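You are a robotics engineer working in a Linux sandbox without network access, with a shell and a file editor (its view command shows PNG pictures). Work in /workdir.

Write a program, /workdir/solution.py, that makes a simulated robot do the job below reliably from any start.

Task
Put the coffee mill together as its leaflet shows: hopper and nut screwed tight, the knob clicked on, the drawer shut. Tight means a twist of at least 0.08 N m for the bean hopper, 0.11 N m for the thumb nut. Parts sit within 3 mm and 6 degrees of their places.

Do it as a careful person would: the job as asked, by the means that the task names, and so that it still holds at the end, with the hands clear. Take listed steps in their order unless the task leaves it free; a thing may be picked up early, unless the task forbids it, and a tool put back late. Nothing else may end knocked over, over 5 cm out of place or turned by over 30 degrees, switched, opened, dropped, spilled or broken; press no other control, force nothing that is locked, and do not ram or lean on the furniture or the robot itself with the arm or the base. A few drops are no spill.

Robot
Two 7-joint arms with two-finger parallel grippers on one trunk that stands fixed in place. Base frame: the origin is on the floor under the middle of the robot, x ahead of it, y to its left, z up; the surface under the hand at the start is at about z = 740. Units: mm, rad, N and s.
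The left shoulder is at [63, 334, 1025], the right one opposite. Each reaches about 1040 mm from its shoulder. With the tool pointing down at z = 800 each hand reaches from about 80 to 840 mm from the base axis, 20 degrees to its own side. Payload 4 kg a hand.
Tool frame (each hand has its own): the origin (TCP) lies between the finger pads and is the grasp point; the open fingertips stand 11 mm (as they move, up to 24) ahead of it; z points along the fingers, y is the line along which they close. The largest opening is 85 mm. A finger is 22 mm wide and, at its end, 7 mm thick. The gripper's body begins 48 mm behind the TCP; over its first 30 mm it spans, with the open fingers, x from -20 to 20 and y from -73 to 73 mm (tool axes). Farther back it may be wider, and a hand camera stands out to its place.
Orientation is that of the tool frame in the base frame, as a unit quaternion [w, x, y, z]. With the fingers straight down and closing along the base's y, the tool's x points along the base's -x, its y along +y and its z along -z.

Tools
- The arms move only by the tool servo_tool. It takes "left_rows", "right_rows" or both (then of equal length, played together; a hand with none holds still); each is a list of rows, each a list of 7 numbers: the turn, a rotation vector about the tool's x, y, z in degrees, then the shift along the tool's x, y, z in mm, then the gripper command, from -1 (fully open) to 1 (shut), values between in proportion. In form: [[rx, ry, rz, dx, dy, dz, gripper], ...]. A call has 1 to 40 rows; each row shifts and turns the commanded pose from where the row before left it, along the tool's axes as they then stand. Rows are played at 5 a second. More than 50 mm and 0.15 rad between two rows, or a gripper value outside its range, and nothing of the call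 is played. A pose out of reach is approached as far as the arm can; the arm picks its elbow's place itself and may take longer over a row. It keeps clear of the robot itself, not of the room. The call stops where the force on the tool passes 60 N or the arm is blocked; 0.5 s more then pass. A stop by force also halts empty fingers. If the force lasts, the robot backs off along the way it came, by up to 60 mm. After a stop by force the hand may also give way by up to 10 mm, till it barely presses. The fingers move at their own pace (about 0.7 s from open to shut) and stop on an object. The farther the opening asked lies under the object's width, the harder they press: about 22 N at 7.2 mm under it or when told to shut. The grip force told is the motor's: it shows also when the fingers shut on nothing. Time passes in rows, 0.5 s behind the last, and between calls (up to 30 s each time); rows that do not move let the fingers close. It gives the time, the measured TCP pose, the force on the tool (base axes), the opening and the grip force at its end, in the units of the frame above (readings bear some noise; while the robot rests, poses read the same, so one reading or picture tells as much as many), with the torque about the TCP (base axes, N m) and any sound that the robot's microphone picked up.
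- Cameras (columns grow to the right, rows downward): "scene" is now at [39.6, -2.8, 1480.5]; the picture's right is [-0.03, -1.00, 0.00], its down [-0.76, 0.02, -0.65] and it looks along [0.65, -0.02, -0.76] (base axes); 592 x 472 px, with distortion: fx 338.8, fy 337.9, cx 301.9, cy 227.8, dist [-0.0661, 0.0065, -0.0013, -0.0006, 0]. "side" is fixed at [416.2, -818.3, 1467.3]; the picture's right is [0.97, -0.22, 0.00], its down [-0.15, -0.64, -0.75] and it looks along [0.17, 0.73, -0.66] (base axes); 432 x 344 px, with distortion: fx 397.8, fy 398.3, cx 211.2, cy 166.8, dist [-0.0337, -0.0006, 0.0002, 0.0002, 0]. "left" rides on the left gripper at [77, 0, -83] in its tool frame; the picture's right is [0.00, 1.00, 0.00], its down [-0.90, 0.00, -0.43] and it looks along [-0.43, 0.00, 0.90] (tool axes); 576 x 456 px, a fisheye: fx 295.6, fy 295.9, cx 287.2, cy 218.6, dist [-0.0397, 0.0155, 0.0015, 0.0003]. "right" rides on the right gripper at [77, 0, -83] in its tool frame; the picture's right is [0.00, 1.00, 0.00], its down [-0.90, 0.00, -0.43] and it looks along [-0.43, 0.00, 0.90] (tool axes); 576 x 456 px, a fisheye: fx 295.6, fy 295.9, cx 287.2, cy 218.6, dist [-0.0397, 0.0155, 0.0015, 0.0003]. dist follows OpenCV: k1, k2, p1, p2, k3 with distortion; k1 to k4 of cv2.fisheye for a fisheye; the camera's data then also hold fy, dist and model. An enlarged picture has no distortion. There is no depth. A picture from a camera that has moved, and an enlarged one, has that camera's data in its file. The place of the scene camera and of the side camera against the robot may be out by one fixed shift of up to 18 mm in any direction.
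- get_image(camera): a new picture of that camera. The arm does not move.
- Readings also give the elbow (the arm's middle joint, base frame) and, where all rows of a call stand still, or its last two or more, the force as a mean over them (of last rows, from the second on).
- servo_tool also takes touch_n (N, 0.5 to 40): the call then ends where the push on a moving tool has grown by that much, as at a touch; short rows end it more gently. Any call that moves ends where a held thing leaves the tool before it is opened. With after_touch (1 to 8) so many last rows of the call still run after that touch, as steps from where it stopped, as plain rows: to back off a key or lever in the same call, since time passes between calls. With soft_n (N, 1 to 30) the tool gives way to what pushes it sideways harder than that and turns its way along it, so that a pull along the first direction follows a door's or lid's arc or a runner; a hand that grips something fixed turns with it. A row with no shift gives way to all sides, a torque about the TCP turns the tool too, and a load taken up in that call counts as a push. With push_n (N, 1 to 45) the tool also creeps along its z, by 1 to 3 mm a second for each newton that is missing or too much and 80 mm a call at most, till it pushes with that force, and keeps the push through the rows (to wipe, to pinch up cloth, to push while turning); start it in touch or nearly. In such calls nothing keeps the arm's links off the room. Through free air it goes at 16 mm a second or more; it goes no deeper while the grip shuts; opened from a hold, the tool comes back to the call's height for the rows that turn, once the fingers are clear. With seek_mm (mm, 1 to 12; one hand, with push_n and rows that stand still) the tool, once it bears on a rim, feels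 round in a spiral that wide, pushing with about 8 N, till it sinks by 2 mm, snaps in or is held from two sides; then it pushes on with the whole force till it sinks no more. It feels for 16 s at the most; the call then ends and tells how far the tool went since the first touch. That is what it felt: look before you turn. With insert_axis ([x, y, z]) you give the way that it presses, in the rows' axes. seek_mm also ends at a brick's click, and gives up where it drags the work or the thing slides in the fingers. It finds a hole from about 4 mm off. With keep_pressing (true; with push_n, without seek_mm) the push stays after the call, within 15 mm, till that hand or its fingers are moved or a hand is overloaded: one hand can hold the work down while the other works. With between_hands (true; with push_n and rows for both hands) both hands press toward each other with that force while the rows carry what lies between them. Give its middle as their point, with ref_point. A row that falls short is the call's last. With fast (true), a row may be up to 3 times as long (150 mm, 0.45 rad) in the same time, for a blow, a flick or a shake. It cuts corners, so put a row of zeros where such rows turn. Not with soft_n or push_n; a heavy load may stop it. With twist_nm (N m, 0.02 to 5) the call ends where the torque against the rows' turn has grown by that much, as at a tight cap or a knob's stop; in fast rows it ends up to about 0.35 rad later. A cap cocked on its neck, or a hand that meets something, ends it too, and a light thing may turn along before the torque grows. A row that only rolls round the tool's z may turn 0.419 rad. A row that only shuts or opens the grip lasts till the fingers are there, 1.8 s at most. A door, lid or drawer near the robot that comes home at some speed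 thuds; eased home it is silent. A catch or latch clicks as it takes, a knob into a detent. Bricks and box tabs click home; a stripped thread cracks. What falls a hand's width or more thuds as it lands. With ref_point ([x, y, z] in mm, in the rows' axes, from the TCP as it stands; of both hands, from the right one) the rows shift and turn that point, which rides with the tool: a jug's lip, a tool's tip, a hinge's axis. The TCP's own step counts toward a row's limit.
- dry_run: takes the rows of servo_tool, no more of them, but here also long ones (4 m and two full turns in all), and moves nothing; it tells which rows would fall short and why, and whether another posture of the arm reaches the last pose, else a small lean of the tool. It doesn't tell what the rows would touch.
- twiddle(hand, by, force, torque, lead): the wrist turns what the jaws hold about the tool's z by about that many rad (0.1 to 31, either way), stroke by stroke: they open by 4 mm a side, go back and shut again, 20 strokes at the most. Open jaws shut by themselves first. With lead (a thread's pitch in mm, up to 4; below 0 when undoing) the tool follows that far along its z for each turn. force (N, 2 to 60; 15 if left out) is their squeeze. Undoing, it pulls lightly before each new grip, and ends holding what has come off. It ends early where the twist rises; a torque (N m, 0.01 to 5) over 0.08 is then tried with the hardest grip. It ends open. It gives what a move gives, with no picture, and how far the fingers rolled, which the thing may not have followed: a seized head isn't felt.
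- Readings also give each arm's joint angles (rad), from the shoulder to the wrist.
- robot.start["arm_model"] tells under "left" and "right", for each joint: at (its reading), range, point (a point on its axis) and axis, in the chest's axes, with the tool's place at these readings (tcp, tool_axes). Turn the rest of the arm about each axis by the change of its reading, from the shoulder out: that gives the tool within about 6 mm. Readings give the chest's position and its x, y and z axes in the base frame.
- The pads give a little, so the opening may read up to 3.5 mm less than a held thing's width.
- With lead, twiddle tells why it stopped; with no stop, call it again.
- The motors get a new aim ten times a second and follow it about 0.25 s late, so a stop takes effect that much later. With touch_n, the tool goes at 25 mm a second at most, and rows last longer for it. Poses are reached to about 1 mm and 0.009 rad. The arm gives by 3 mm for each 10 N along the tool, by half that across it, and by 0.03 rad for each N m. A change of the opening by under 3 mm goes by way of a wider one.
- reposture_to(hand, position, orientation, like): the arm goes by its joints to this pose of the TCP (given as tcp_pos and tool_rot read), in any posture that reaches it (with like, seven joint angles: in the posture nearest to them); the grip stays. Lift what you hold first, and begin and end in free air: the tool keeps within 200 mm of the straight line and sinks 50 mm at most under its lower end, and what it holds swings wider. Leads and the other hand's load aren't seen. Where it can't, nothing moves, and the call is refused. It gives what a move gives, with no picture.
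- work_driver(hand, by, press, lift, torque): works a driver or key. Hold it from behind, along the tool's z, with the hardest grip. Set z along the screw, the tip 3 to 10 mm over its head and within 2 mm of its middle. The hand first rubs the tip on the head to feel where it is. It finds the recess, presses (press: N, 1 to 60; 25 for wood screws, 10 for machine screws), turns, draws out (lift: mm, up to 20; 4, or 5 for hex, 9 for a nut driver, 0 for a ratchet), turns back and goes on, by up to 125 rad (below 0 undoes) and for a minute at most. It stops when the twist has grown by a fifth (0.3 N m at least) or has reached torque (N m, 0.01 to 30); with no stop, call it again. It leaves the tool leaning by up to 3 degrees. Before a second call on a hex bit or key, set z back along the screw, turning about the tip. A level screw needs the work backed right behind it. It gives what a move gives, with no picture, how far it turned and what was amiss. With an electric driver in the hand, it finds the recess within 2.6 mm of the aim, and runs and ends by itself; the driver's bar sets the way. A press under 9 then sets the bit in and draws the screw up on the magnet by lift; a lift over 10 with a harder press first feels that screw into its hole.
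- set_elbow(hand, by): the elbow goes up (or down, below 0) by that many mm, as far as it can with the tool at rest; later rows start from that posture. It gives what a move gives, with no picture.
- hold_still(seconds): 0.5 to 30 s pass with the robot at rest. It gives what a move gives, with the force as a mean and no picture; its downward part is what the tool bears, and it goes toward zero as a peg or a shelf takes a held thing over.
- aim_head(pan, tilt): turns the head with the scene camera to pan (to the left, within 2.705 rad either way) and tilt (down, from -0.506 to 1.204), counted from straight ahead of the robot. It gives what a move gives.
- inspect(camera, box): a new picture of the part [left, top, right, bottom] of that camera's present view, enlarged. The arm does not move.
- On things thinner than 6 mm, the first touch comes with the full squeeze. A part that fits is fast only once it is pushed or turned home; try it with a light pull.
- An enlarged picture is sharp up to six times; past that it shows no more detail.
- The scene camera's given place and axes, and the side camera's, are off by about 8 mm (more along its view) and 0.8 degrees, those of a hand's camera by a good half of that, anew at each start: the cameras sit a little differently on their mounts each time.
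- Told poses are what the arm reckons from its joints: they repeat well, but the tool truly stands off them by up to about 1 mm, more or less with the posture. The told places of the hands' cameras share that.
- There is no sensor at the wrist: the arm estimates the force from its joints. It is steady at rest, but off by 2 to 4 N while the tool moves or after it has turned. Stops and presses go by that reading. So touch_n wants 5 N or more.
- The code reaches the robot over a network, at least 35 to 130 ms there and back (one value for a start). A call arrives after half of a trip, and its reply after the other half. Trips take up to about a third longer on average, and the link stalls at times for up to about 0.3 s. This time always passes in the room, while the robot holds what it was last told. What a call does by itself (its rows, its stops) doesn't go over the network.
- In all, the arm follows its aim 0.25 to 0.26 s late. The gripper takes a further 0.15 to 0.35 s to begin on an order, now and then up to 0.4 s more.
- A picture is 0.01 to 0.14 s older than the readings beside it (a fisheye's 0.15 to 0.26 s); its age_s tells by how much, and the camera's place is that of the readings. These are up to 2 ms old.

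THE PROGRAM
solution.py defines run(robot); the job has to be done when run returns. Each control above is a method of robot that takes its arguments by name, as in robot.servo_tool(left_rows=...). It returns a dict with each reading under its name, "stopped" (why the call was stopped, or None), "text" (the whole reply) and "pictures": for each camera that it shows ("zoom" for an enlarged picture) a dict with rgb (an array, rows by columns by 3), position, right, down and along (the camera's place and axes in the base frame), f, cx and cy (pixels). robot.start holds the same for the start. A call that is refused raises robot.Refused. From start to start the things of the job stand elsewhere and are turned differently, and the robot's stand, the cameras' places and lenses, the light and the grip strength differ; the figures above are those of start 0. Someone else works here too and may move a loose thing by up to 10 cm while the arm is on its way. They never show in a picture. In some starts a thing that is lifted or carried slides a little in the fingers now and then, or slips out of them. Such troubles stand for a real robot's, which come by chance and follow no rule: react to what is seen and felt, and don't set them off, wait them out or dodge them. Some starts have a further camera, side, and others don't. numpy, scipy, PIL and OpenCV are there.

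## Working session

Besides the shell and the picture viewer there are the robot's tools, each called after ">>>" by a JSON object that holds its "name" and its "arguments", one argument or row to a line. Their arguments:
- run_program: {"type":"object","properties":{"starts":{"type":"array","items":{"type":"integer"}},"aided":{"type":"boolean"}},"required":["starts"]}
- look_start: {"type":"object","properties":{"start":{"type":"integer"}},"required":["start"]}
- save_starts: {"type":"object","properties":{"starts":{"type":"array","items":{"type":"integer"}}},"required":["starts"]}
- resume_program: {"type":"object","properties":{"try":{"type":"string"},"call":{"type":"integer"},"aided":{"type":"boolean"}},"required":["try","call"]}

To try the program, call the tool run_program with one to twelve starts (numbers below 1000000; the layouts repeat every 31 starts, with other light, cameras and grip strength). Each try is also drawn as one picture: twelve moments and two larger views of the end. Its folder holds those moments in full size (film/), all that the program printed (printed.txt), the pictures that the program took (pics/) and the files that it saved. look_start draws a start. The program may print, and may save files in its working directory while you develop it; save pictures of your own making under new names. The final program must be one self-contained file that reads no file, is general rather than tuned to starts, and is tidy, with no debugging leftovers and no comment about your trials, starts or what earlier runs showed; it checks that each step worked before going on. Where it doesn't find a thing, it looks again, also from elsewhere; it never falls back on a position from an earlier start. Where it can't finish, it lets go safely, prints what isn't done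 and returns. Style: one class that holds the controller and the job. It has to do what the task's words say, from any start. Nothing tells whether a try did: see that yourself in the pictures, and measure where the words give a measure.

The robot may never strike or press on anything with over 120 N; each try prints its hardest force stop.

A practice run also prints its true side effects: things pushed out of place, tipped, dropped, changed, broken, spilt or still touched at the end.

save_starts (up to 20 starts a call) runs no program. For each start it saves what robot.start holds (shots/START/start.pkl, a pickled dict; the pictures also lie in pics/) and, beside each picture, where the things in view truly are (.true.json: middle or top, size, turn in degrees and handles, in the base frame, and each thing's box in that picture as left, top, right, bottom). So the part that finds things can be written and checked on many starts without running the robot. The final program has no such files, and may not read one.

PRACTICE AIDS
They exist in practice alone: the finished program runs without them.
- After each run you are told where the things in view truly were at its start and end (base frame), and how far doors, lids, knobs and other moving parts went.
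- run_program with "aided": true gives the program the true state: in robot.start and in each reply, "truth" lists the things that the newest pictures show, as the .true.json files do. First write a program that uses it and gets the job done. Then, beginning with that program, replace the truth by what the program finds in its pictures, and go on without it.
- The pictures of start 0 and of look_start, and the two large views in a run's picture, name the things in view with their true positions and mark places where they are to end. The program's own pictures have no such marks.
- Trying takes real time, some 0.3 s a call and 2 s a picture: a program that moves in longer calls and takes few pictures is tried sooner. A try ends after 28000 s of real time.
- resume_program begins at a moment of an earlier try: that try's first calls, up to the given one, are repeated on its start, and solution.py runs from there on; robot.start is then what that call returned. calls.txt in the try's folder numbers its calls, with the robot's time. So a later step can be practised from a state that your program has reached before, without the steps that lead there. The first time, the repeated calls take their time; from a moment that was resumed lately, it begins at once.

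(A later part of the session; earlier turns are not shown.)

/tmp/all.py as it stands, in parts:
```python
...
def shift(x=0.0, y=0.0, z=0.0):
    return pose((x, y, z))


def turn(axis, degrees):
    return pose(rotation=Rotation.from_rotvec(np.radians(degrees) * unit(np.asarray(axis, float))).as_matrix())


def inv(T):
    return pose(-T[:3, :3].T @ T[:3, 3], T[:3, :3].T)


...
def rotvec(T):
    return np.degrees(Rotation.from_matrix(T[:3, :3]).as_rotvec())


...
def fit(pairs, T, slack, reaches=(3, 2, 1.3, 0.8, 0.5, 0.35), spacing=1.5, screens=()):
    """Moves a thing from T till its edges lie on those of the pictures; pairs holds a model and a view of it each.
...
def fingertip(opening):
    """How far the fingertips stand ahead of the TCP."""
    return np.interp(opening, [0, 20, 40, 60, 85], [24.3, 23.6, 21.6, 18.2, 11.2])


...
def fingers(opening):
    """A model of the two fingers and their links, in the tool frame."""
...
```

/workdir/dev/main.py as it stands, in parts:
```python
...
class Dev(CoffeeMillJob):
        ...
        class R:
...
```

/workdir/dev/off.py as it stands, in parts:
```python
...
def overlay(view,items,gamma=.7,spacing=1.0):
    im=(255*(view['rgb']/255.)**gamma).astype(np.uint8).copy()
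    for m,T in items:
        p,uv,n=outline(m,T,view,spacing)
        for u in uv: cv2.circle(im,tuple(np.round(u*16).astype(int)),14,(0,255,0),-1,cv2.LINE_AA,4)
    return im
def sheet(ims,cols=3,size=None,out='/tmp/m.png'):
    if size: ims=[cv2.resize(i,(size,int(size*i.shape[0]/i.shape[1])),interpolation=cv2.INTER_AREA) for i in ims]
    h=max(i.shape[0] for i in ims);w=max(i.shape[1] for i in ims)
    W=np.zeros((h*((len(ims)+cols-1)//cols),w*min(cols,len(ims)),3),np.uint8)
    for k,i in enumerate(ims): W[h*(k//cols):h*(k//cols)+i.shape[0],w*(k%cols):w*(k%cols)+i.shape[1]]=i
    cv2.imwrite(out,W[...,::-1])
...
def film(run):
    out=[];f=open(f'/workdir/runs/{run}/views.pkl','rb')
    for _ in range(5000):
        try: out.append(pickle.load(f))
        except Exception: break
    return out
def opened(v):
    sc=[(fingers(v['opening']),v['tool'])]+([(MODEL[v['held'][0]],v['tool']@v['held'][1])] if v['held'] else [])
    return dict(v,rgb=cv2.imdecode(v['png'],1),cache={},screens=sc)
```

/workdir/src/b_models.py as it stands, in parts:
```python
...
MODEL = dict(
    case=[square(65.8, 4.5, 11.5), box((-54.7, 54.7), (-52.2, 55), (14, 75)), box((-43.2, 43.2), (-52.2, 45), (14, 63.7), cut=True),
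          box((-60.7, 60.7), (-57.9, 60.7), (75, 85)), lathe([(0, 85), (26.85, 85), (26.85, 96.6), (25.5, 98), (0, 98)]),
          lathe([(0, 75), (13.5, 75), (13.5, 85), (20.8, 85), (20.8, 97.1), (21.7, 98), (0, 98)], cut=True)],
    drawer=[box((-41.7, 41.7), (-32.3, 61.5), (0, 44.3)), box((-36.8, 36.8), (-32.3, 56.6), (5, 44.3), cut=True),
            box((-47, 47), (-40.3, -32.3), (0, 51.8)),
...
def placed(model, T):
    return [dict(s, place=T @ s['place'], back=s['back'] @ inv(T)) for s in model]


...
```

```bash
cd /workdir; cat dev/off.py; sed -n 425,460p runs/020_start17/calls.txt; cat runs/020_start17/printed.txt
```

```text
import sys,pickle,glob,json,time,os
open('/tmp/all.py','w').write(''.join(open(f).read() for f in sorted(glob.glob('/workdir/src/[a-z]_*.py'))));exec(compile(open('/tmp/all.py').read(),'/tmp/all.py','exec'))
np.set_printoptions(precision=2,suppress=True,linewidth=170)
LONG = {'mill case': 'case', 'grounds drawer': 'drawer', 'burr ring': 'ring', 'burr spindle': 'spindle', 'bean hopper': 'hopper',
        'bearing bush': 'bush', 'grind setter': 'setter', 'crank': 'crank', 'thumb nut': 'nut', 'crank knob': 'knob'}
def true_pose(t):
    return pose(t['centre']) @ turn(Z, t['yaw']) @ turn(X, t['tilt'] if t['tilt'] > 60 else 0) @ pose(-MIDDLE[LONG[t['name']]])
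def unpack(v): return dict(v,rgb=cv2.imdecode(v['png'],1),cache={},screens=[(fingers(85),v['tool'])])
def load(s):
    D=pickle.load(open(sorted(glob.glob(f'/workdir/runs/0[01][019]_start{s}/log.pkl'))[-1],'rb'))
    V={}
    for e in D['log']: V.setdefault(e['tag'],[]).append(dict(unpack(e['v']),h=e['h']))
    for h in HANDS:
        n=np.median([warmth(v)[20:440:12,::12] for v in V['survey'] if v['h']==h])
        for v in sum(V.values(),[]):
            if v['h']==h: v['neutral']=n
    for v in V['survey']: v['screens']=[]
    return V,{LONG.get(t['name'],'board%d'%t['centre'][1]):t for t in D['truth'] if 'leaf' not in t['name']}
def overlay(view,items,gamma=.7,spacing=1.0):
    im=(255*(view['rgb']/255.)**gamma).astype(np.uint8).copy()
    for m,T in items:
        p,uv,n=outline(m,T,view,spacing)
        for u in uv: cv2.circle(im,tuple(np.round(u*16).astype(int)),14,(0,255,0),-1,cv2.LINE_AA,4)
    return im
def sheet(ims,cols=3,size=None,out='/tmp/m.png'):
    if size: ims=[cv2.resize(i,(size,int(size*i.shape[0]/i.shape[1])),interpolation=cv2.INTER_AREA) for i in ims]
    h=max(i.shape[0] for i in ims);w=max(i.shape[1] for i in ims)
    W=np.zeros((h*((len(ims)+cols-1)//cols),w*min(cols,len(ims)),3),np.uint8)
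    for k,i in enumerate(ims): W[h*(k//cols):h*(k//cols)+i.shape[0],w*(k%cols):w*(k%cols)+i.shape[1]]=i
    cv2.imwrite(out,W[...,::-1])
def say(*a): print(*a)
def job(T=None):
    j=CoffeeMillJob.__new__(CoffeeMillJob);j.places={n:true_pose(t) for n,t in (T or {}).items() if n in MODEL};j.fixtures=[];j.joined=[];j.held={h:None for h in HANDS};j.mount=dict(TOLD_MOUNT);return j
def gfit(build,x0,sig,reaches=(3,2,1.3,.8,.5,.35,.3),spacing=1.5,verbose=False):
    """general fit: build(x)-> list of (model,T,view); x dict or array"""
    x=np.array(x0,float);x0=x.copy();sig=np.array(sig,float)
    for reach in reaches:
        base=build(x);S=[]
        for m,T,v in base:
            eye=apply(inv(T),v['eye'][:3,3]);p,t=edges(m,eye,spacing);idx=np.flatnonzero(unhidden(m,p,eye))
            pw=apply(T,p[idx]);uv=pixels(v,pw);ok=(uv>4).all(1)&(uv<np.array(v['rgb'].shape[1::-1])-5).all(1)
            for o,pl in v['screens']: ok&=unhidden(o,apply(inv(pl),pw),apply(inv(pl),v['eye'][:3,3]))
            idx=idx[ok];pw=pw[ok];uv=uv[ok];al=unit(pixels(v,pw+.1*t[idx]@T[:3,:3].T)-uv);n=np.c_[-al[:,1],al[:,0]]
            off,pl,sc=edge_offsets(v,pw,uv,n,reach);S.append((idx,uv,n,off,pl,sc,len(p)))
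        J=[]
        for i in range(len(x)):
            col=None
            for eps in(1e-4,-1e-4):
                y=x.copy();y[i]+=eps;c=[]
                for (m,T,v),(idx,uv,n,off,pl,sc,N) in zip(build(y),S):
                    p,t=edges(m,apply(inv(T),v['eye'][:3,3]),spacing)
                    if len(p)!=N: c=None;break
                    c.append(((pixels(v,apply(T,p[idx]))-uv)*n).sum(1)/sc/eps)
                if c is not None: col=np.concatenate(c);break
            J.append(col)
        J=np.array(J).T;off=np.concatenate([s[3] for s in S]);pl=np.concatenate([s[4] for s in S]);miss=off
        for _ in range(8):
            w=pl/(1+(miss/(.6*reach))**2)**2/reach**2*.3
            H=J.T*w@J+np.diag(sig**-2.);st=np.linalg.solve(H,J.T*w@off-(x-x0)/sig**2);miss=off-J@st
        x=x+st
        share=np.mean(pl*np.exp(-.5*(miss/(.7*reach))**2))
        if verbose: print(reach,round(share,3),x)
    return x,np.sqrt(np.diag(np.linalg.inv(H))),share
def rect(view,T,us,vs,res=8,gamma=.6,gridmm=5):
    "picture mapped on the xy plane of T"
    u=np.arange(us[0],us[1],1/res);v=np.arange(vs[1],vs[0],-1/res);P=np.dstack([*np.meshgrid(u,v),np.zeros((len(v),len(u)))])
    im=cv2.remap(view['rgb'],pixels(view,apply(T,P)).astype(np.float32),None,1);im=(255*(im/255.)**gamma).astype(np.uint8).copy()
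    for a in range(int(np.ceil(us[0]/gridmm))*gridmm,int(us[1]),gridmm):
        for b in range(int(np.ceil(vs[0]/gridmm))*gridmm,int(vs[1]),gridmm):
            p=(int((a-us[0])*res),int((vs[1]-b)*res));cv2.circle(im,p,1,(255,0,0) if a and b else (0,255,255),-1)
        if a%(2*gridmm)==0: cv2.putText(im,str(a),(int((a-us[0])*res)-6,im.shape[0]-4),0,.35,(255,255,0))
    for b in range(int(np.ceil(vs[0]/gridmm/2))*gridmm*2,int(vs[1]),2*gridmm): cv2.putText(im,str(b),(0,int((vs[1]-b)*res)+4),0,.35,(255,255,0))
    return im
def sideplane(view,T):
    e=apply(inv(T),view['eye'][:3,3]);return T@turn(Z,heading(e)+90)@turn(X,90)
def film(run):
    out=[];f=open(f'/workdir/runs/{run}/views.pkl','rb')
    for _ in range(5000):
        try: out.append(pickle.load(f))
        except Exception: break
    return out
def opened(v):
    sc=[(fingers(v['opening']),v['tool'])]+([(MODEL[v['held'][0]],v['tool']@v['held'][1])] if v['held'] else [])
    return dict(v,rgb=cv2.imdecode(v['png'],1),cache={},screens=sc)
425 862.7 s servo_tool
426 862.8 s inspect
427 864.3 s servo_tool
428 865.8 s servo_tool
429 867.4 s servo_tool
430 868.5 s servo_tool
431 870.2 s servo_tool
432 870.3 s inspect
433 873.9 s servo_tool
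434 874.0 s inspect
435 881.1 s servo_tool
436 882.9 s servo_tool
437 883.0 s inspect
438 891.2 s servo_tool
439 891.3 s inspect
440 892.6 s servo_tool
441 894.6 s servo_tool
442 895.8 s servo_tool
443 896.7 s servo_tool
444 897.9 s servo_tool
445 898.9 s servo_tool
446 898.9 s inspect
447 902.6 s servo_tool
448 902.6 s inspect
449 909.6 s servo_tool
450 911.6 s servo_tool
451 911.7 s inspect
452 914.5 s servo_tool
453 914.6 s inspect
454 921.7 s servo_tool
455 924.5 s servo_tool
456 924.5 s inspect
457 929.0 s servo_tool
458 930.0 s servo_tool
459 930.1 s inspect
460 931.4 s servo_tool
fit the drawer: the drawer is no longer where it was
fit the drawer: the drawer slipped out of the fingers
fit the crank: the crank does not sit in the fingers as it should
fit the crank: the mill was not found
fit the crank: the mill was not found
fit the crank: the mill was not found
fit the crank: the mill was not found
Not done: fit the crank; fit the nut; fit the knob; set the crank as the leaflet shows it; check that the drawer is shut
```

View /workdir/runs/020_start17/film.png

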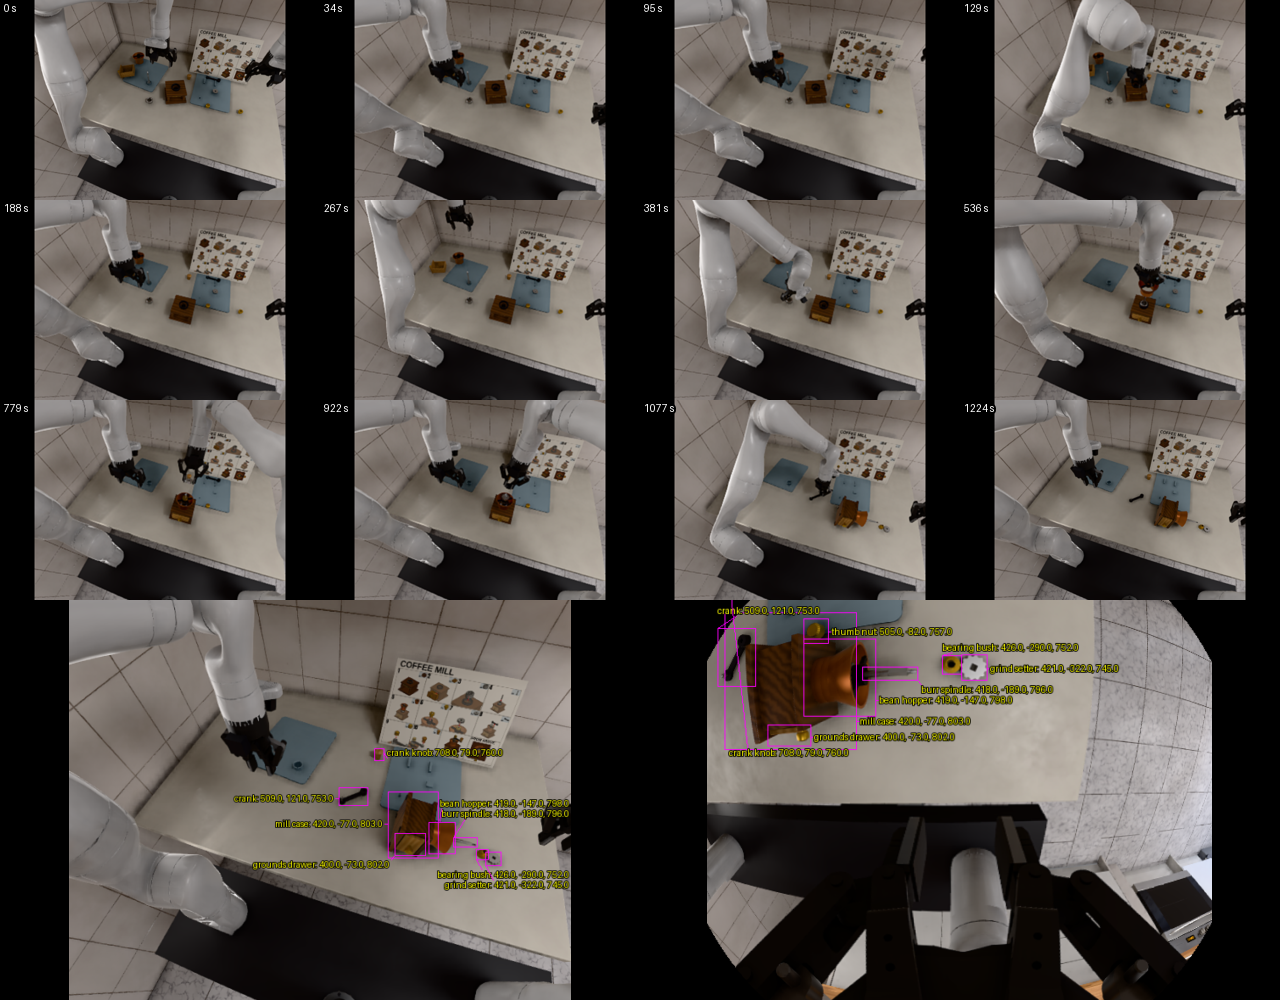

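```bash
cd /workdir; export OMP_NUM_THREADS=1 OPENBLAS_NUM_THREADS=1; cat > /tmp/a.py <<'E'
exec(open('/workdir/dev/off.py').read())
F=film('020_start17'); ims=[]
for v in F:
    if v['held'] and v['held'][0]=='crank' and 425<v['call']<480:
        o=opened(v); print(v['call'],v['hand'],v['tool'][:3,3],rotvec(v['tool']), o['rgb'].shape)
        ims.append(overlay(dict(o,screens=o['screens'][:1]),[(MODEL['crank'],v['tool']@v['held'][1])],spacing=3))
F=film('020_start9')
for v in F:
    if 'crank' in v['places'] and v['call']>386 and len(ims)<16:
        o=opened(v); print(v['call'],v['hand'],v['tool'][:3,3],v['opening'])
        if v['opening']<40: ims.append(overlay(o,[(MODEL['crank'],v['places']['crank'])],spacing=3))
sheet(ims,4,400)
E
timeout 100 python3 /tmp/a.py
```

```text
426 right [ 441.33 -245.47  798.84] [175.45  15.12 -25.17] (576, 576, 3)
446 right [ 404.   -172.05  796.28] [-161.49   77.06    0.33] (576, 576, 3)
448 right [ 404.19   91.91 1014.55] [-153.82   88.29    7.88] (576, 576, 3)
451 right [ 357.08   24.74 1003.6 ] [-36.81 140.42  12.19] (576, 576, 3)
453 right [ 410.34   57.73 1017.71] [-32.76 120.72  17.05] (576, 576, 3)
456 right [ 424.3    53.61 1019.36] [-120.17   69.58   63.52] (576, 576, 3)
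459 right [419.95  62.39 980.96] [-155.55  -89.96    1.02] (576, 576, 3)
462 right [414.6   51.98 986.2 ] [-148.03  -84.51  -20.54] (576, 576, 3)
388 right [ 481.46 -175.24  861.79] 85.0
390 right [ 495.08 -162.05  861.1 ] 85.0
392 right [ 454.01 -213.39  891.94] 85.0
394 right [ 456.34 -132.3   814.93] 32.8
402 right [ 483.4  -169.58  865.79] 85.0
404 right [ 476.98 -184.77  867.42] 85.0
406 right [ 463.97 -214.39  859.22] 85.0
408 right [ 454.58 -133.06  812.18] 32.0
416 right [ 482.85 -168.84  865.11] 84.6
419 right [ 478.17 -184.81  866.94] 84.6
421 right [ 465.37 -214.81  859.54] 84.6
423 right [ 466.92 -131.93  811.85] 32.0
440 left [620.81  26.46 851.31] 84.6
442 left [664.47  46.44 858.59] 84.6
445 left [644.42  34.68 857.85] 84.6
448 right [616.8   34.73 860.11] 20.3
450 right [644.11  27.87 867.12] 20.3
453 right [632.14 -39.02 774.47] 32.4
461 left [620.2   26.87 850.97] 84.6
463 left [665.81  46.33 859.15] 84.6
466 left [644.37  34.82 857.82] 84.6
469 right [618.06  33.45 857.39] 85.0
471 right [643.44  27.88 867.12] 85.0
474 right [632.1  -39.42 773.54] 32.8
482 left [621.85  27.14 852.69] 84.6
484 left [664.35  46.7  858.79] 84.6
487 left [645.02  34.23 859.02] 84.6
490 right [615.71  35.21 858.64] 85.0
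492 right [643.72  28.65 866.25] 85.0
495 right [632.27 -39.28 773.52] 32.4
```

View /tmp/m.png

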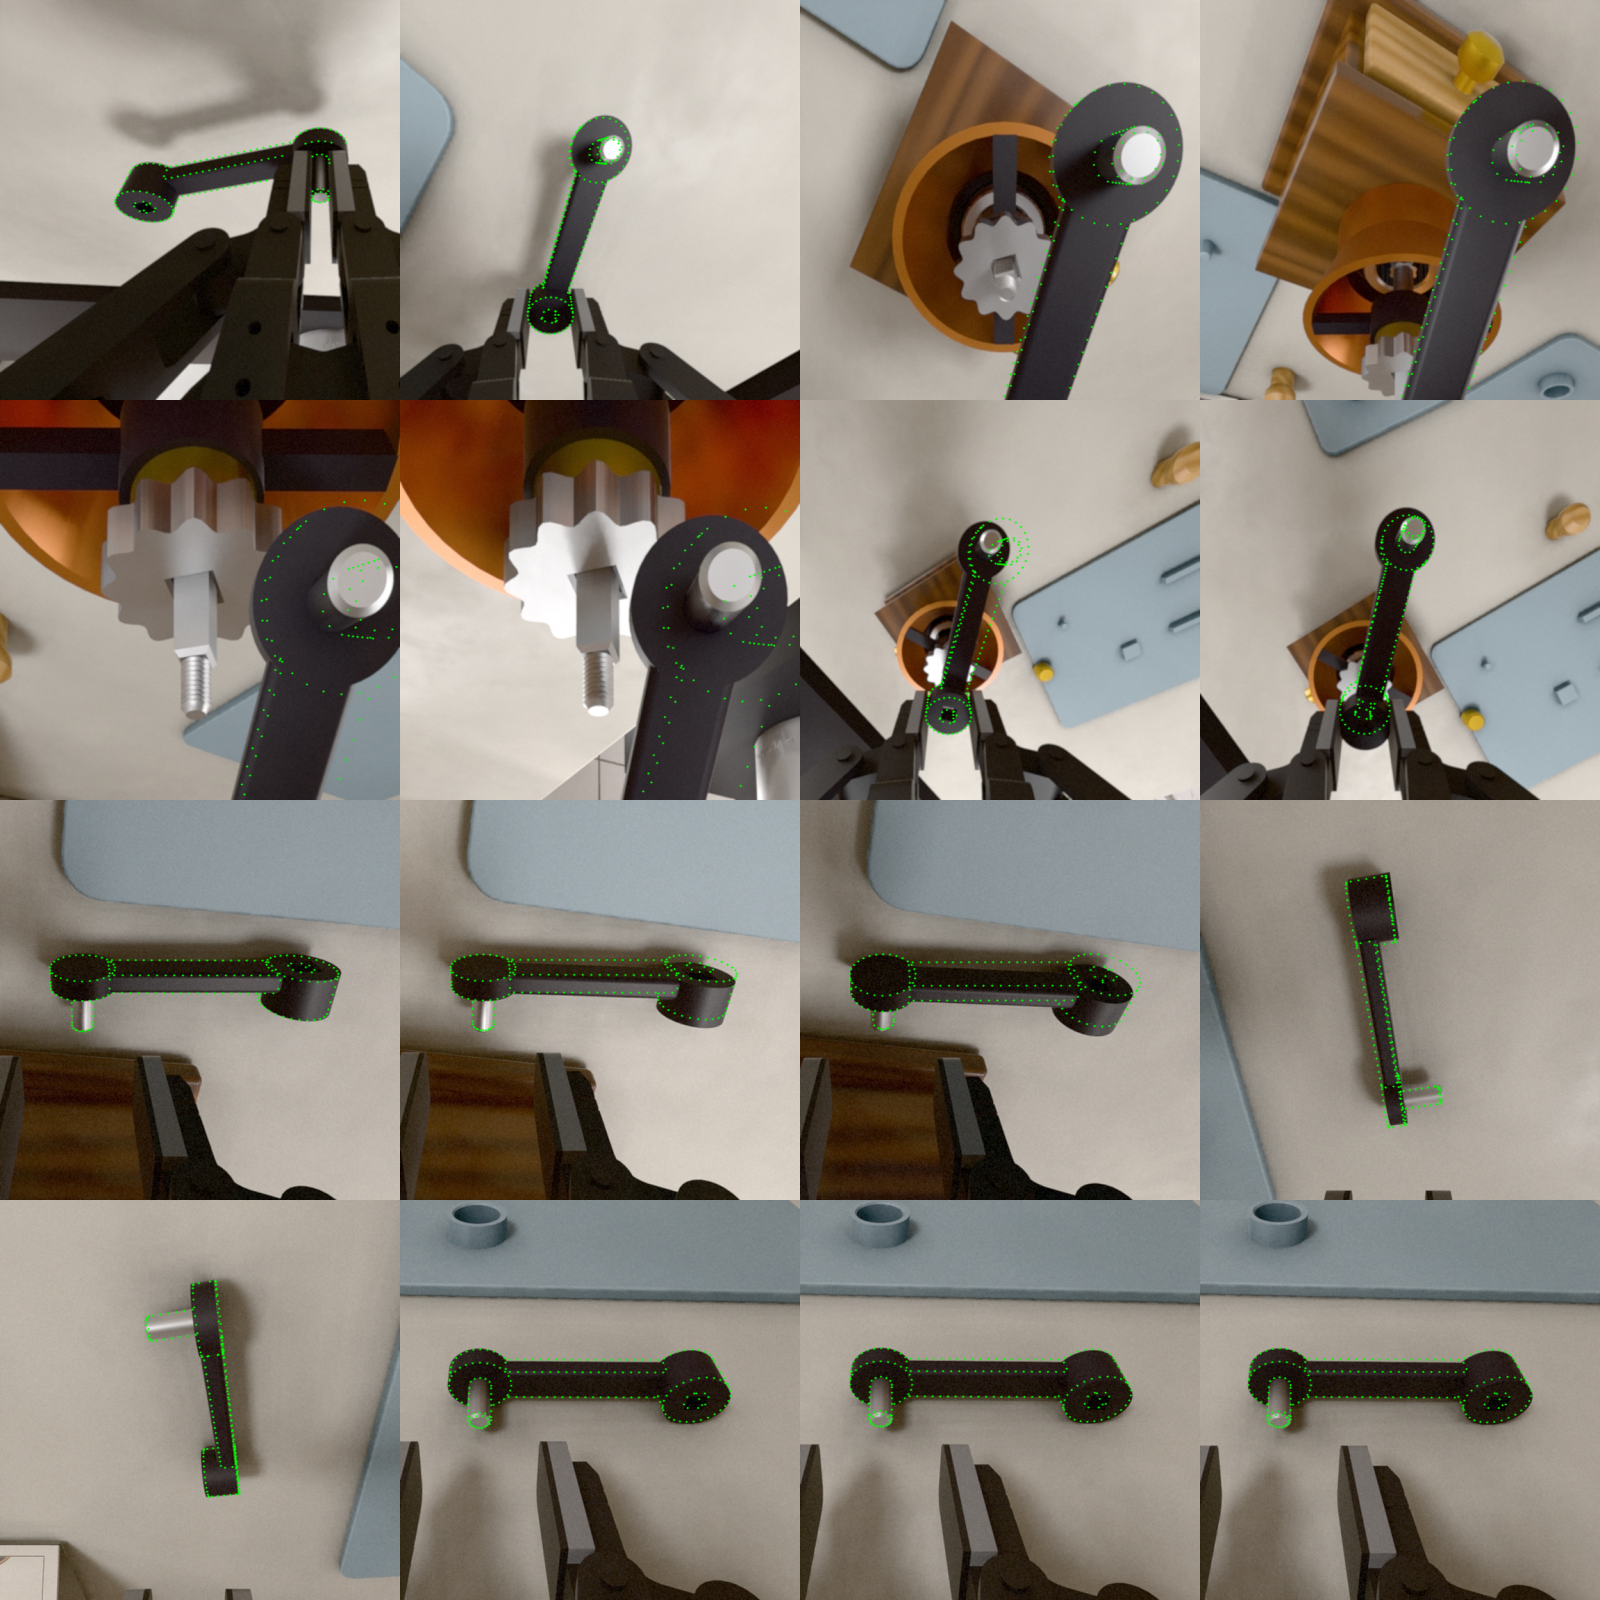

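```bash
cd /workdir; for s in 5 10; do echo "=== $s"; awk '/DONE 1 /{f=1} /DONE 2 /{f=0} f' runs/020_start$s/out.txt | cut -c1-190; done; echo == 17; awk '/DONE 2 /{f=1} /DONE 3 /{f=0} f' runs/020_start17/out.txt | cut -c1-190; grep -h -B3 "slipped" runs/019_*/out.txt | cut -c1-170 | head -40; cat dev/fake.py dev/ed.py
```

```text
=== 5
== DONE 1 find the parts call 68 clock 97.3 real 223
locate case right case 0.93 [ 676.  -123.2  789.2] 83 2 <675 -121 789 y-97 t0>
plan case right direct 109
  last look 0.33 tool 2 lean 0 53.8
  shut 54.0 53.8 27.0 [ 0.6 -0.5  0.4] [-1.3 -0.1 -0.1]
  grip case 0.45 [-1.7  0.1  1. ] [ 0.2 -4.6 -0.4] opening 53.5
  grip case 0.45 [0.2 0.  1. ] [-0.1 -4.8 -0.6] opening 53.5
  grip case 0.47 [ 0.2 -0.1  0.2] [-0.2 -2.1 -0.2] opening 53.5
  grip case 0.37 [0.1 0.  0. ] [-0.  -0.5 -0.1] opening 53.5
  lowered [ 1.1 -0.5  1.1] [ 0.5  0.  -8.1]
  true up right -0.17 [33.7 38.4 41.8 46.5 50.9 53.2 47.8 46.7 42.5 37.9 34.2 29.4 28.9]
  true up right 0.0 [19.4 19.8 24.1 33.3 34.8 42.4 53.7 47.4 36.  27.1 26.  23.5 24. ]
  true up left -0.04 [35.3 39.4 39.5 42.9 42.4 43.7 43.5 44.2 40.6 38.2 34.4 31.7 31. ]
  true up left -0.12 [28.2 30.6 32.  34.1 37.3 46.9 44.4 40.3 40.6 37.2 34.6 32.8 26.7]
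case stands 1.27 [402.9  -1.3 739.7] 90.3 <403 -1 789 y90 t0>
!! fit the case the case does not stand as it should 180
locate case right case 1.49 [402.4  -1.6 788.5] 90 0 <403 -1 789 y90 t0>
plan case right direct 205
  last look 0.57 tool 0 lean 0 53.8
  shut 53.5 53.8 26.6 [-0.1 -0.7 -0.2] [0.4 3.3 0.2]
  grip case 0.53 [-0.2  0.1 -0.6] [ 0.2  1.7 -0.2] opening 53.5
  grip case 0.34 [-0.2  0.1  0.2] [ 0.1  0.5 -0.1] opening 53.5
  lowered [-0.1  1.3  0.5] [ 1.1 -0.8 -5.9]
  true up right 0.0 [32.8 33.5 35.7 41.2 45.3 49.2 55.5 49.9 46.6 43.8 37.  33.3 31.8]
  true up right 0.0 [21.8 23.  24.2 33.2 34.5 42.4 55.5 44.5 35.7 32.1 24.1 22.2 26.1]
  true up left -0.15 [30.3 36.2 38.6 40.4 41.6 44.4 40.6 40.5 36.7 34.8 35.  31.9 30.1]
  true up left 0.1 [25.1 26.4 27.4 26.4 30.2 34.7 44.4 45.3 40.6 38.6 38.2 35.2 33.1]
case stands 1.2 [400.2   0.  740.2] -89.8 <400 1 789 y-90 t0>
=== 10
== DONE 1 find the parts call 68 clock 99.2 real 220
locate case left case 0.86 [664.5  50.2 788.4] 82 2 <664 47 789 y-98 t0>
plan case left direct 117
  last look 0.38 tool 2 lean 0 53.8
  shut 54.0 53.8 21.8 [ 0.3  0.3 -0.8] [ 2.4 -2.6 -1.2]
  grip case 0.32 [ 4.3  0.  -2.2] [-0.1 -8.4  0. ] opening 54.0
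  grip case 0.46 [-3.6 -0.   3. ] [-0.  -2.7  0.4] opening 53.6
  grip case 0.44 [-0.  -0.   0.1] [-0.1 -0.1  0. ] opening 53.6
  lowered [ 1.1  1.1 -0.3] [ 0.3 -0.4 -4.5]
  true up left 0.19 [30.5 32.9 32.1 35.6 40.1 42.3 46.  47.6 47.8 44.1 38.8 35.7 33.6]
  true up left -0.11 [22.5 24.1 26.2 30.4 39.2 50.2 48.5 37.9 29.6 28.3 28.5 24.5 24.4]
  true up right -0.06 [30.6 33.7 39.6 41.8 47.2 50.1 50.8 44.9 41.9 40.1 37.3 35.7 31.4]
  true up right 0.0 [22.7 23.9 27.6 31.4 35.7 42.1 50.6 45.4 39.7 33.3 31.1 28.1 26.4]
case stands 1.08 [381.5   1.  739.1] 89.8 <382 0 789 y90 t0>
!! fit the case the case does not stand as it should 189
locate case left case 1.15 [381.7   1.7 787.2] 90 0 <382 0 789 y90 t0>
plan case left direct 216
  last look 0.53 tool 0 lean 0 53.8
  shut 53.6 53.8 21.7 [-0.8 -0.9 -0.9] [0.4 0.5 3.5]
  grip case 0.47 [ 0.2  0.1 -1. ] [-0.3  0.5  0.1] opening 53.6
  grip case 0.49 [ 0.4 -0.2 -0.5] [ 0.5 -0.3 -0.1] opening 53.6
  lowered [ 0.  -1.1  0.2] [-0.1 -1.9 -6.7]
  true up left -0.04 [31.4 36.4 38.5 42.6 45.8 46.7 48.5 45.6 39.3 33.6 33.2 30.7 28.3]
  true up left 0.01 [22.8 24.8 26.3 26.2 31.4 39.1 48.2 43.8 38.4 35.5 36.5 32.2 24.6]
  true up right 0.08 [31.2 34.4 37.6 39.1 41.8 43.7 46.6 47.2 42.6 40.3 39.4 34.4 31.6]
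  true up right -0.11 [27.6 29.1 32.5 36.1 44.9 48.2 46.9 40.9 33.6 30.9 29.5 27.4 24.1]
case stands 1.26 [380.3  -0.8 739.3] -90.2 <380 -2 789 y-90 t0>
== 17
== DONE 2 fit the case call 108 clock 184.2 real 292
locate drawer left drawer 1.21 [618.3 538.8 772. ] -159 7 <618 540 773 y-158 t7>
plan drawer left direct 206
  last look 0.04 tool 7 lean 0 8.0
!! fit the drawer the drawer is no longer where it was 212
  lead drawer True False 0.52 [646.1 628.3 766.5] <645 629 766 y-161 t0>
locate drawer left drawer 1.29 [645.1 627.4 765.4] -161 0 <645 629 766 y-161 t0>
plan drawer left direct 242
  last look 0.53 tool 0 lean 0 8.0
  shut 8.0 8.0 22.7 [-0.5 -0.1  0.3] [0.1 0.9 1.3]
!! fit the drawer the drawer slipped out of the fingers 255
    STOP 143 servo_tool stopped in row 2 (left hand): the held thing left the tool; the commanded pose is now the measured one
  lead drawer True False 0.54 [646.5 628.8 766.2] <645 629 766 y-161 t0>
locate drawer left drawer 1.18 [645.5 628.  765.8] -161 0 <645 629 766 y-161 t0>
plan drawer left direct 285
  last look 0.57 tool 0 lean 0 8.0
  shut 8.0 8.0 22.6 [-0.7 -0.8 -0.3] [0.5 0.9 0. ]
  grip drawer 0.45 [ 0.4  0.2 -0. ] [ 0.   0.4 -0.3] opening 8.0
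mill left 1.99 [418.8  60.7 739.9] -89.7 <419 61 789 y-90 t0>
  grip drawer 0.47 [ 0.5  0.  -0.1] [ 0.1  0.  -0. ] opening 8.0
  drawer in 0.40179090140993345 [ 0.3  0.3 -1.6]
mill left 2.01 [418.4  60.7 740. ] -90.0 <419 61 789 y-90 t0>
  drawer out 29.5 0.49 <368 61 780 y-90 t0>
mill left 2.07 [420.7  60.5 740.1] -90.0 <421 61 789 y-90 t0>
  drawer out 0.3 0.44 <401 61 780 y-90 t0>
  last look 0.83 tool 30 lean 30 39.8
  shut 39.2 39.8 21.9 [ 0.7 -0.4  0.5] [ 0.9  1.2 -0.9]
    STOP 165 servo_tool stopped in row 3 (right hand): the held thing left the tool; the commanded pose is now the measured one
!! fit the ring the ring slipped out of the fingers 313
--
  grip spindle 0.53 [-0.2 -0.  -0.1] [ 0.   0.2 -0.6] opening 7.2
    STOP 254 servo_tool stopped in row 9 (left hand): the held thing left the tool; the commanded pose is now the measured one
    TEXT 254 heard: thud
!! fit the spindle the spindle slipped out of the fingers 510
# kinematic mock: checks the planning logic without physics or pictures
exec(open('/workdir/dev/off.py').read())
import traceback
L=pickle.load(open('/workdir/dev/layouts.pkl','rb'))
LOG=[]
def say(*a): LOG.append(' '.join(map(str,a)))
def matches(model,poses,*a,**k): return poses if len(poses)<100 else [J.crank_true()]
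def facing(T,*a): return T,1.5
def spun(name,T,*a): return T
def where(): return '/'+'/'.join([f.name for f in traceback.extract_stack() if f.filename=='/tmp/all.py' and f.name not in ('play','move','travel','reach','<lambda>')][-2:])
class Robot:
    class Refused(Exception): pass
    start=dict(pictures={})
class Fake(CoffeeMillJob):
    def __init__(s,seed):
        super().__init__(Robot());T,s.fixtures,s.side_room=L[seed];s.rng=np.random.default_rng(seed)
        s.places={}
        for n,t in T.items():
            if n in HULL:
                R=turn(Z,t['yaw'])@turn(X,t['tilt']);P=resting(n,R,t['centre']);s.places[n]=shift(z=max(0,t['centre'][2]-apply(P,MIDDLE[n])[2]))@P
        s.T={h:s.home(h) for h in HANDS};s.op={h:85. for h in HANDS};s.width=0;s.time=0;s.low=[];s.now['clock']=0
        for h in HANDS: s.now[h+'_gripper_force']=0;s.now[h+'_wrist_force']=[0,0,0]
        s.sync()
    def sync(s):
        for h in HANDS: s.now[h+'_elbow']=SHOULDER[h]+300*Z
    def true(s,n): return ''
    def crank_true(s): return s.places['crank']
    def tcp(s,h): return s.T[h]
    def opening(s,h): return s.op[h]
    def call(s,tool,**a):
        s.calls+=1
        if s.calls>2500: raise TimeoutError
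        if tool=='twiddle':
            s.T[a['hand']]=shift(z=-6*(a['by']>2))@s.T[a['hand']];return {'fingers rolled':20,'stopped':'torque asked','text':''}
        for h in HANDS:
            for r in a.get(h+'_rows',[]):
                if np.linalg.norm(r[3:6])>50 or np.radians(np.linalg.norm(r[:3]))>(.419 if abs(r[0])+abs(r[1])<1e-6 else .15): raise Robot.Refused(f'row {r}')
                s.T[h]=s.T[h]@pose(r[3:6],Rotation.from_rotvec(np.radians(r[:3])).as_matrix());s.time+=.2
                s.op[h]=max((1-r[6])*42.5,s.width if r[6]>.999 and s.picking==h else s.pinched[h] if s.held[h] else 0)
                room=s.room(h,s.T[h])
                if room<-10: s.low.append(('room',h,round(room),s.label+where()))
            if a.get(h+'_rows') and not a.get('touch_n') and len(a[h+'_rows'])>6:
                gap=s.clearance(h,[s.T[h]],hand_points(s.op[h]),at_once=True)
                if gap<-.6: s.low.append(('gap',h,round(gap),s.label+where()))
        s.time+=.7;s.now['clock']=s.time
        return dict(stopped=None,text='click')
    picking=None
    def pick(s,hand,name,grip,width,views):
        s.width,s.picking=width,hand
        try: super().pick(hand,name,grip,width,views)
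        finally: s.picking=None
    def look(s,*a,**k): return {}
    def watch(s,hand,target,radius,count,*a,**k):
        v=super().watch(hand,target,radius,count,*a,**k)
        if len(v)<count: s.low.append(('noview',hand,s.label))
        return v
    def identify(s,name,*a): return s.places[name],1.5,name
    def refine(s,name,*a):
        if name in s.joined and name in PROUD and s.label!='x' and s.home_part==name: return shift(z=s.places['case'][2,3]+SEAT[name][2,3]-s.places[name][2,3])@s.places[name],.8
        return s.places[name],.8
    home_part=None
    def height_over_seat(s,hand,name):
        s.home_part=name
        try: return super().height_over_seat(hand,name)
        finally: s.home_part=None
    def check_grip(s,h): pass
    def fit_mill(s,v): return s.places['case'],1.5
    def true_up(s,h,v): return v
    def get_ready(s): pass
    def snap(s,l): pass
    def lower(s,hand,goal,beyond,**k): return super().lower(hand,goal,0,**k)
    def persist(s,label,step):
        s.label=label[-6:];return super().persist(label,step)
if __name__=='__main__':
  for seed in map(int,sys.argv[1].split(',')):
    LOG.clear();J=Fake(seed);t=time.time()
    try: J.run()
    except Exception: traceback.print_exc()
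    low={}
    for k,*r in J.low: low.setdefault((k,r[0],r[-1]),[]).append(r[1])
    print(seed,f'{time.time()-t:.0f}s sim {J.time:.0f}',' '.join(l[5:].replace(' direct','').replace('left','L').replace('right','R').rsplit(' ',1)[0]+',' for l in LOG if l.startswith('plan')),[l for l in LOG if 'fork' in l],{k:min(v) for k,v in low.items()},flush=True)
    if len(sys.argv)>2: print('\n'.join(LOG))
class Ed:
    def __init__(s,f): s.f='/workdir/src/'+f; s.t=open(s.f).read()
    def rep(s,a,b):
        assert s.t.count(a)==1,(s.f,s.t.count(a),a[:70]); s.t=s.t.replace(a,b); return s
    def cut(s,a,b,new):
        assert s.t.count(a)==1,(s.f,s.t.count(a),a); i=s.t.index(a); j=s.t.index(b,i+1) if b else len(s.t); s.t=s.t[:i]+new+s.t[j:]; return s
    def __enter__(s): return s
    def __exit__(s,e,*a):
        if not e: open(s.f,'w').write(s.t)
```

```bash
cd /workdir; export OMP_NUM_THREADS=1 OPENBLAS_NUM_THREADS=1; cat > /tmp/a.py <<'E'
exec(open('/workdir/dev/off.py').read())
F=film('020_start17'); ims=[]
g0=[v for v in F if v['call']==459][0]['held'][1]
for v in F:
    if v['call'] in (459,462):
        o=opened(v); view=dict(o,eye=inv(o['tool'])@o['eye'],screens=[(fingers(v['opening']),np.eye(4))])
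        pinch=shift(z=fingertip(v['opening'])-6); model=placed(MODEL['crank'],inv(pinch)@g0); R=[]
        for a in range(-30,1,3):
            T,s=fit([(model,view)],pinch@turn(Y,a),(2,.5,2,2,4,4),(2.5,1.5,1,.7,.5,.35,.25),2.6); R.append((s,T)); print(v['call'],a,round(s,2),(T-pinch)[:3,3],rotvec(T))
        T=max(R,key=lambda r:r[0])[1]; ims.append(overlay(view,[(model,T)],gamma=.45,spacing=4))
sheet(ims,2)
E
timeout 100 python3 /tmp/a.py
```

```text
459 -30 0.21 [ 0.16 -0.23 -0.12] [  0.47 -31.14  -0.97]
459 -27 0.26 [ 0.79 -0.19 -0.28] [  0.51 -26.43  -1.49]
459 -24 0.26 [ 0.92 -0.15 -0.12] [ -0.48 -23.62  -1.76]
459 -21 0.32 [ 0.74  0.05 -0.13] [  0.32 -19.12  -2.5 ]
459 -18 0.4 [0.38 0.13 0.34] [ -0.29 -16.18  -3.04]
459 -15 0.43 [0.1  0.1  0.52] [ -0.71 -14.05  -3.16]
459 -12 0.33 [-0.01  0.21  0.81] [  0.08 -11.75  -2.87]
459 -9 0.38 [0.68 0.26 0.15] [-0.22 -9.48 -3.12]
459 -6 0.26 [ 0.65 -0.07  0.79] [ 1.17 -7.16 -1.36]
459 -3 0.19 [-0.25  0.06  0.87] [ 0.39 -2.64  0.27]
459 0 0.21 [-0.01  0.05  0.54] [ 0.28 -1.18  0.01]
462 -30 0.23 [ 0.23 -0.1   0.02] [ -0.03 -31.26  -1.26]
462 -27 0.25 [ 0.83 -0.08 -0.15] [ -0.38 -27.18  -1.63]
462 -24 0.33 [ 0.88  0.04 -0.2 ] [ -0.03 -23.35  -2.9 ]
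462 -21 0.36 [ 0.88  0.17 -0.07] [ -0.13 -19.1   -2.91]
462 -18 0.44 [ 1.28  0.17 -0.32] [ -0.91 -16.22  -3.03]
462 -15 0.44 [ 1.05  0.23 -0.09] [ -1.01 -14.65  -3.26]
462 -12 0.46 [ 1.11  0.33 -0.2 ] [ -1.41 -10.04  -3.47]
462 -9 0.42 [0.74 0.32 0.2 ] [-0.68 -8.85 -3.38]
462 -6 0.27 [-0.05  0.15  1.03] [ 0.56 -8.1  -0.7 ]
462 -3 0.24 [0.3  0.09 0.52] [ 0.26 -3.09  0.54]
462 0 0.22 [ 0.56 -0.05  0.01] [ 0.24  0.26 -0.34]
```

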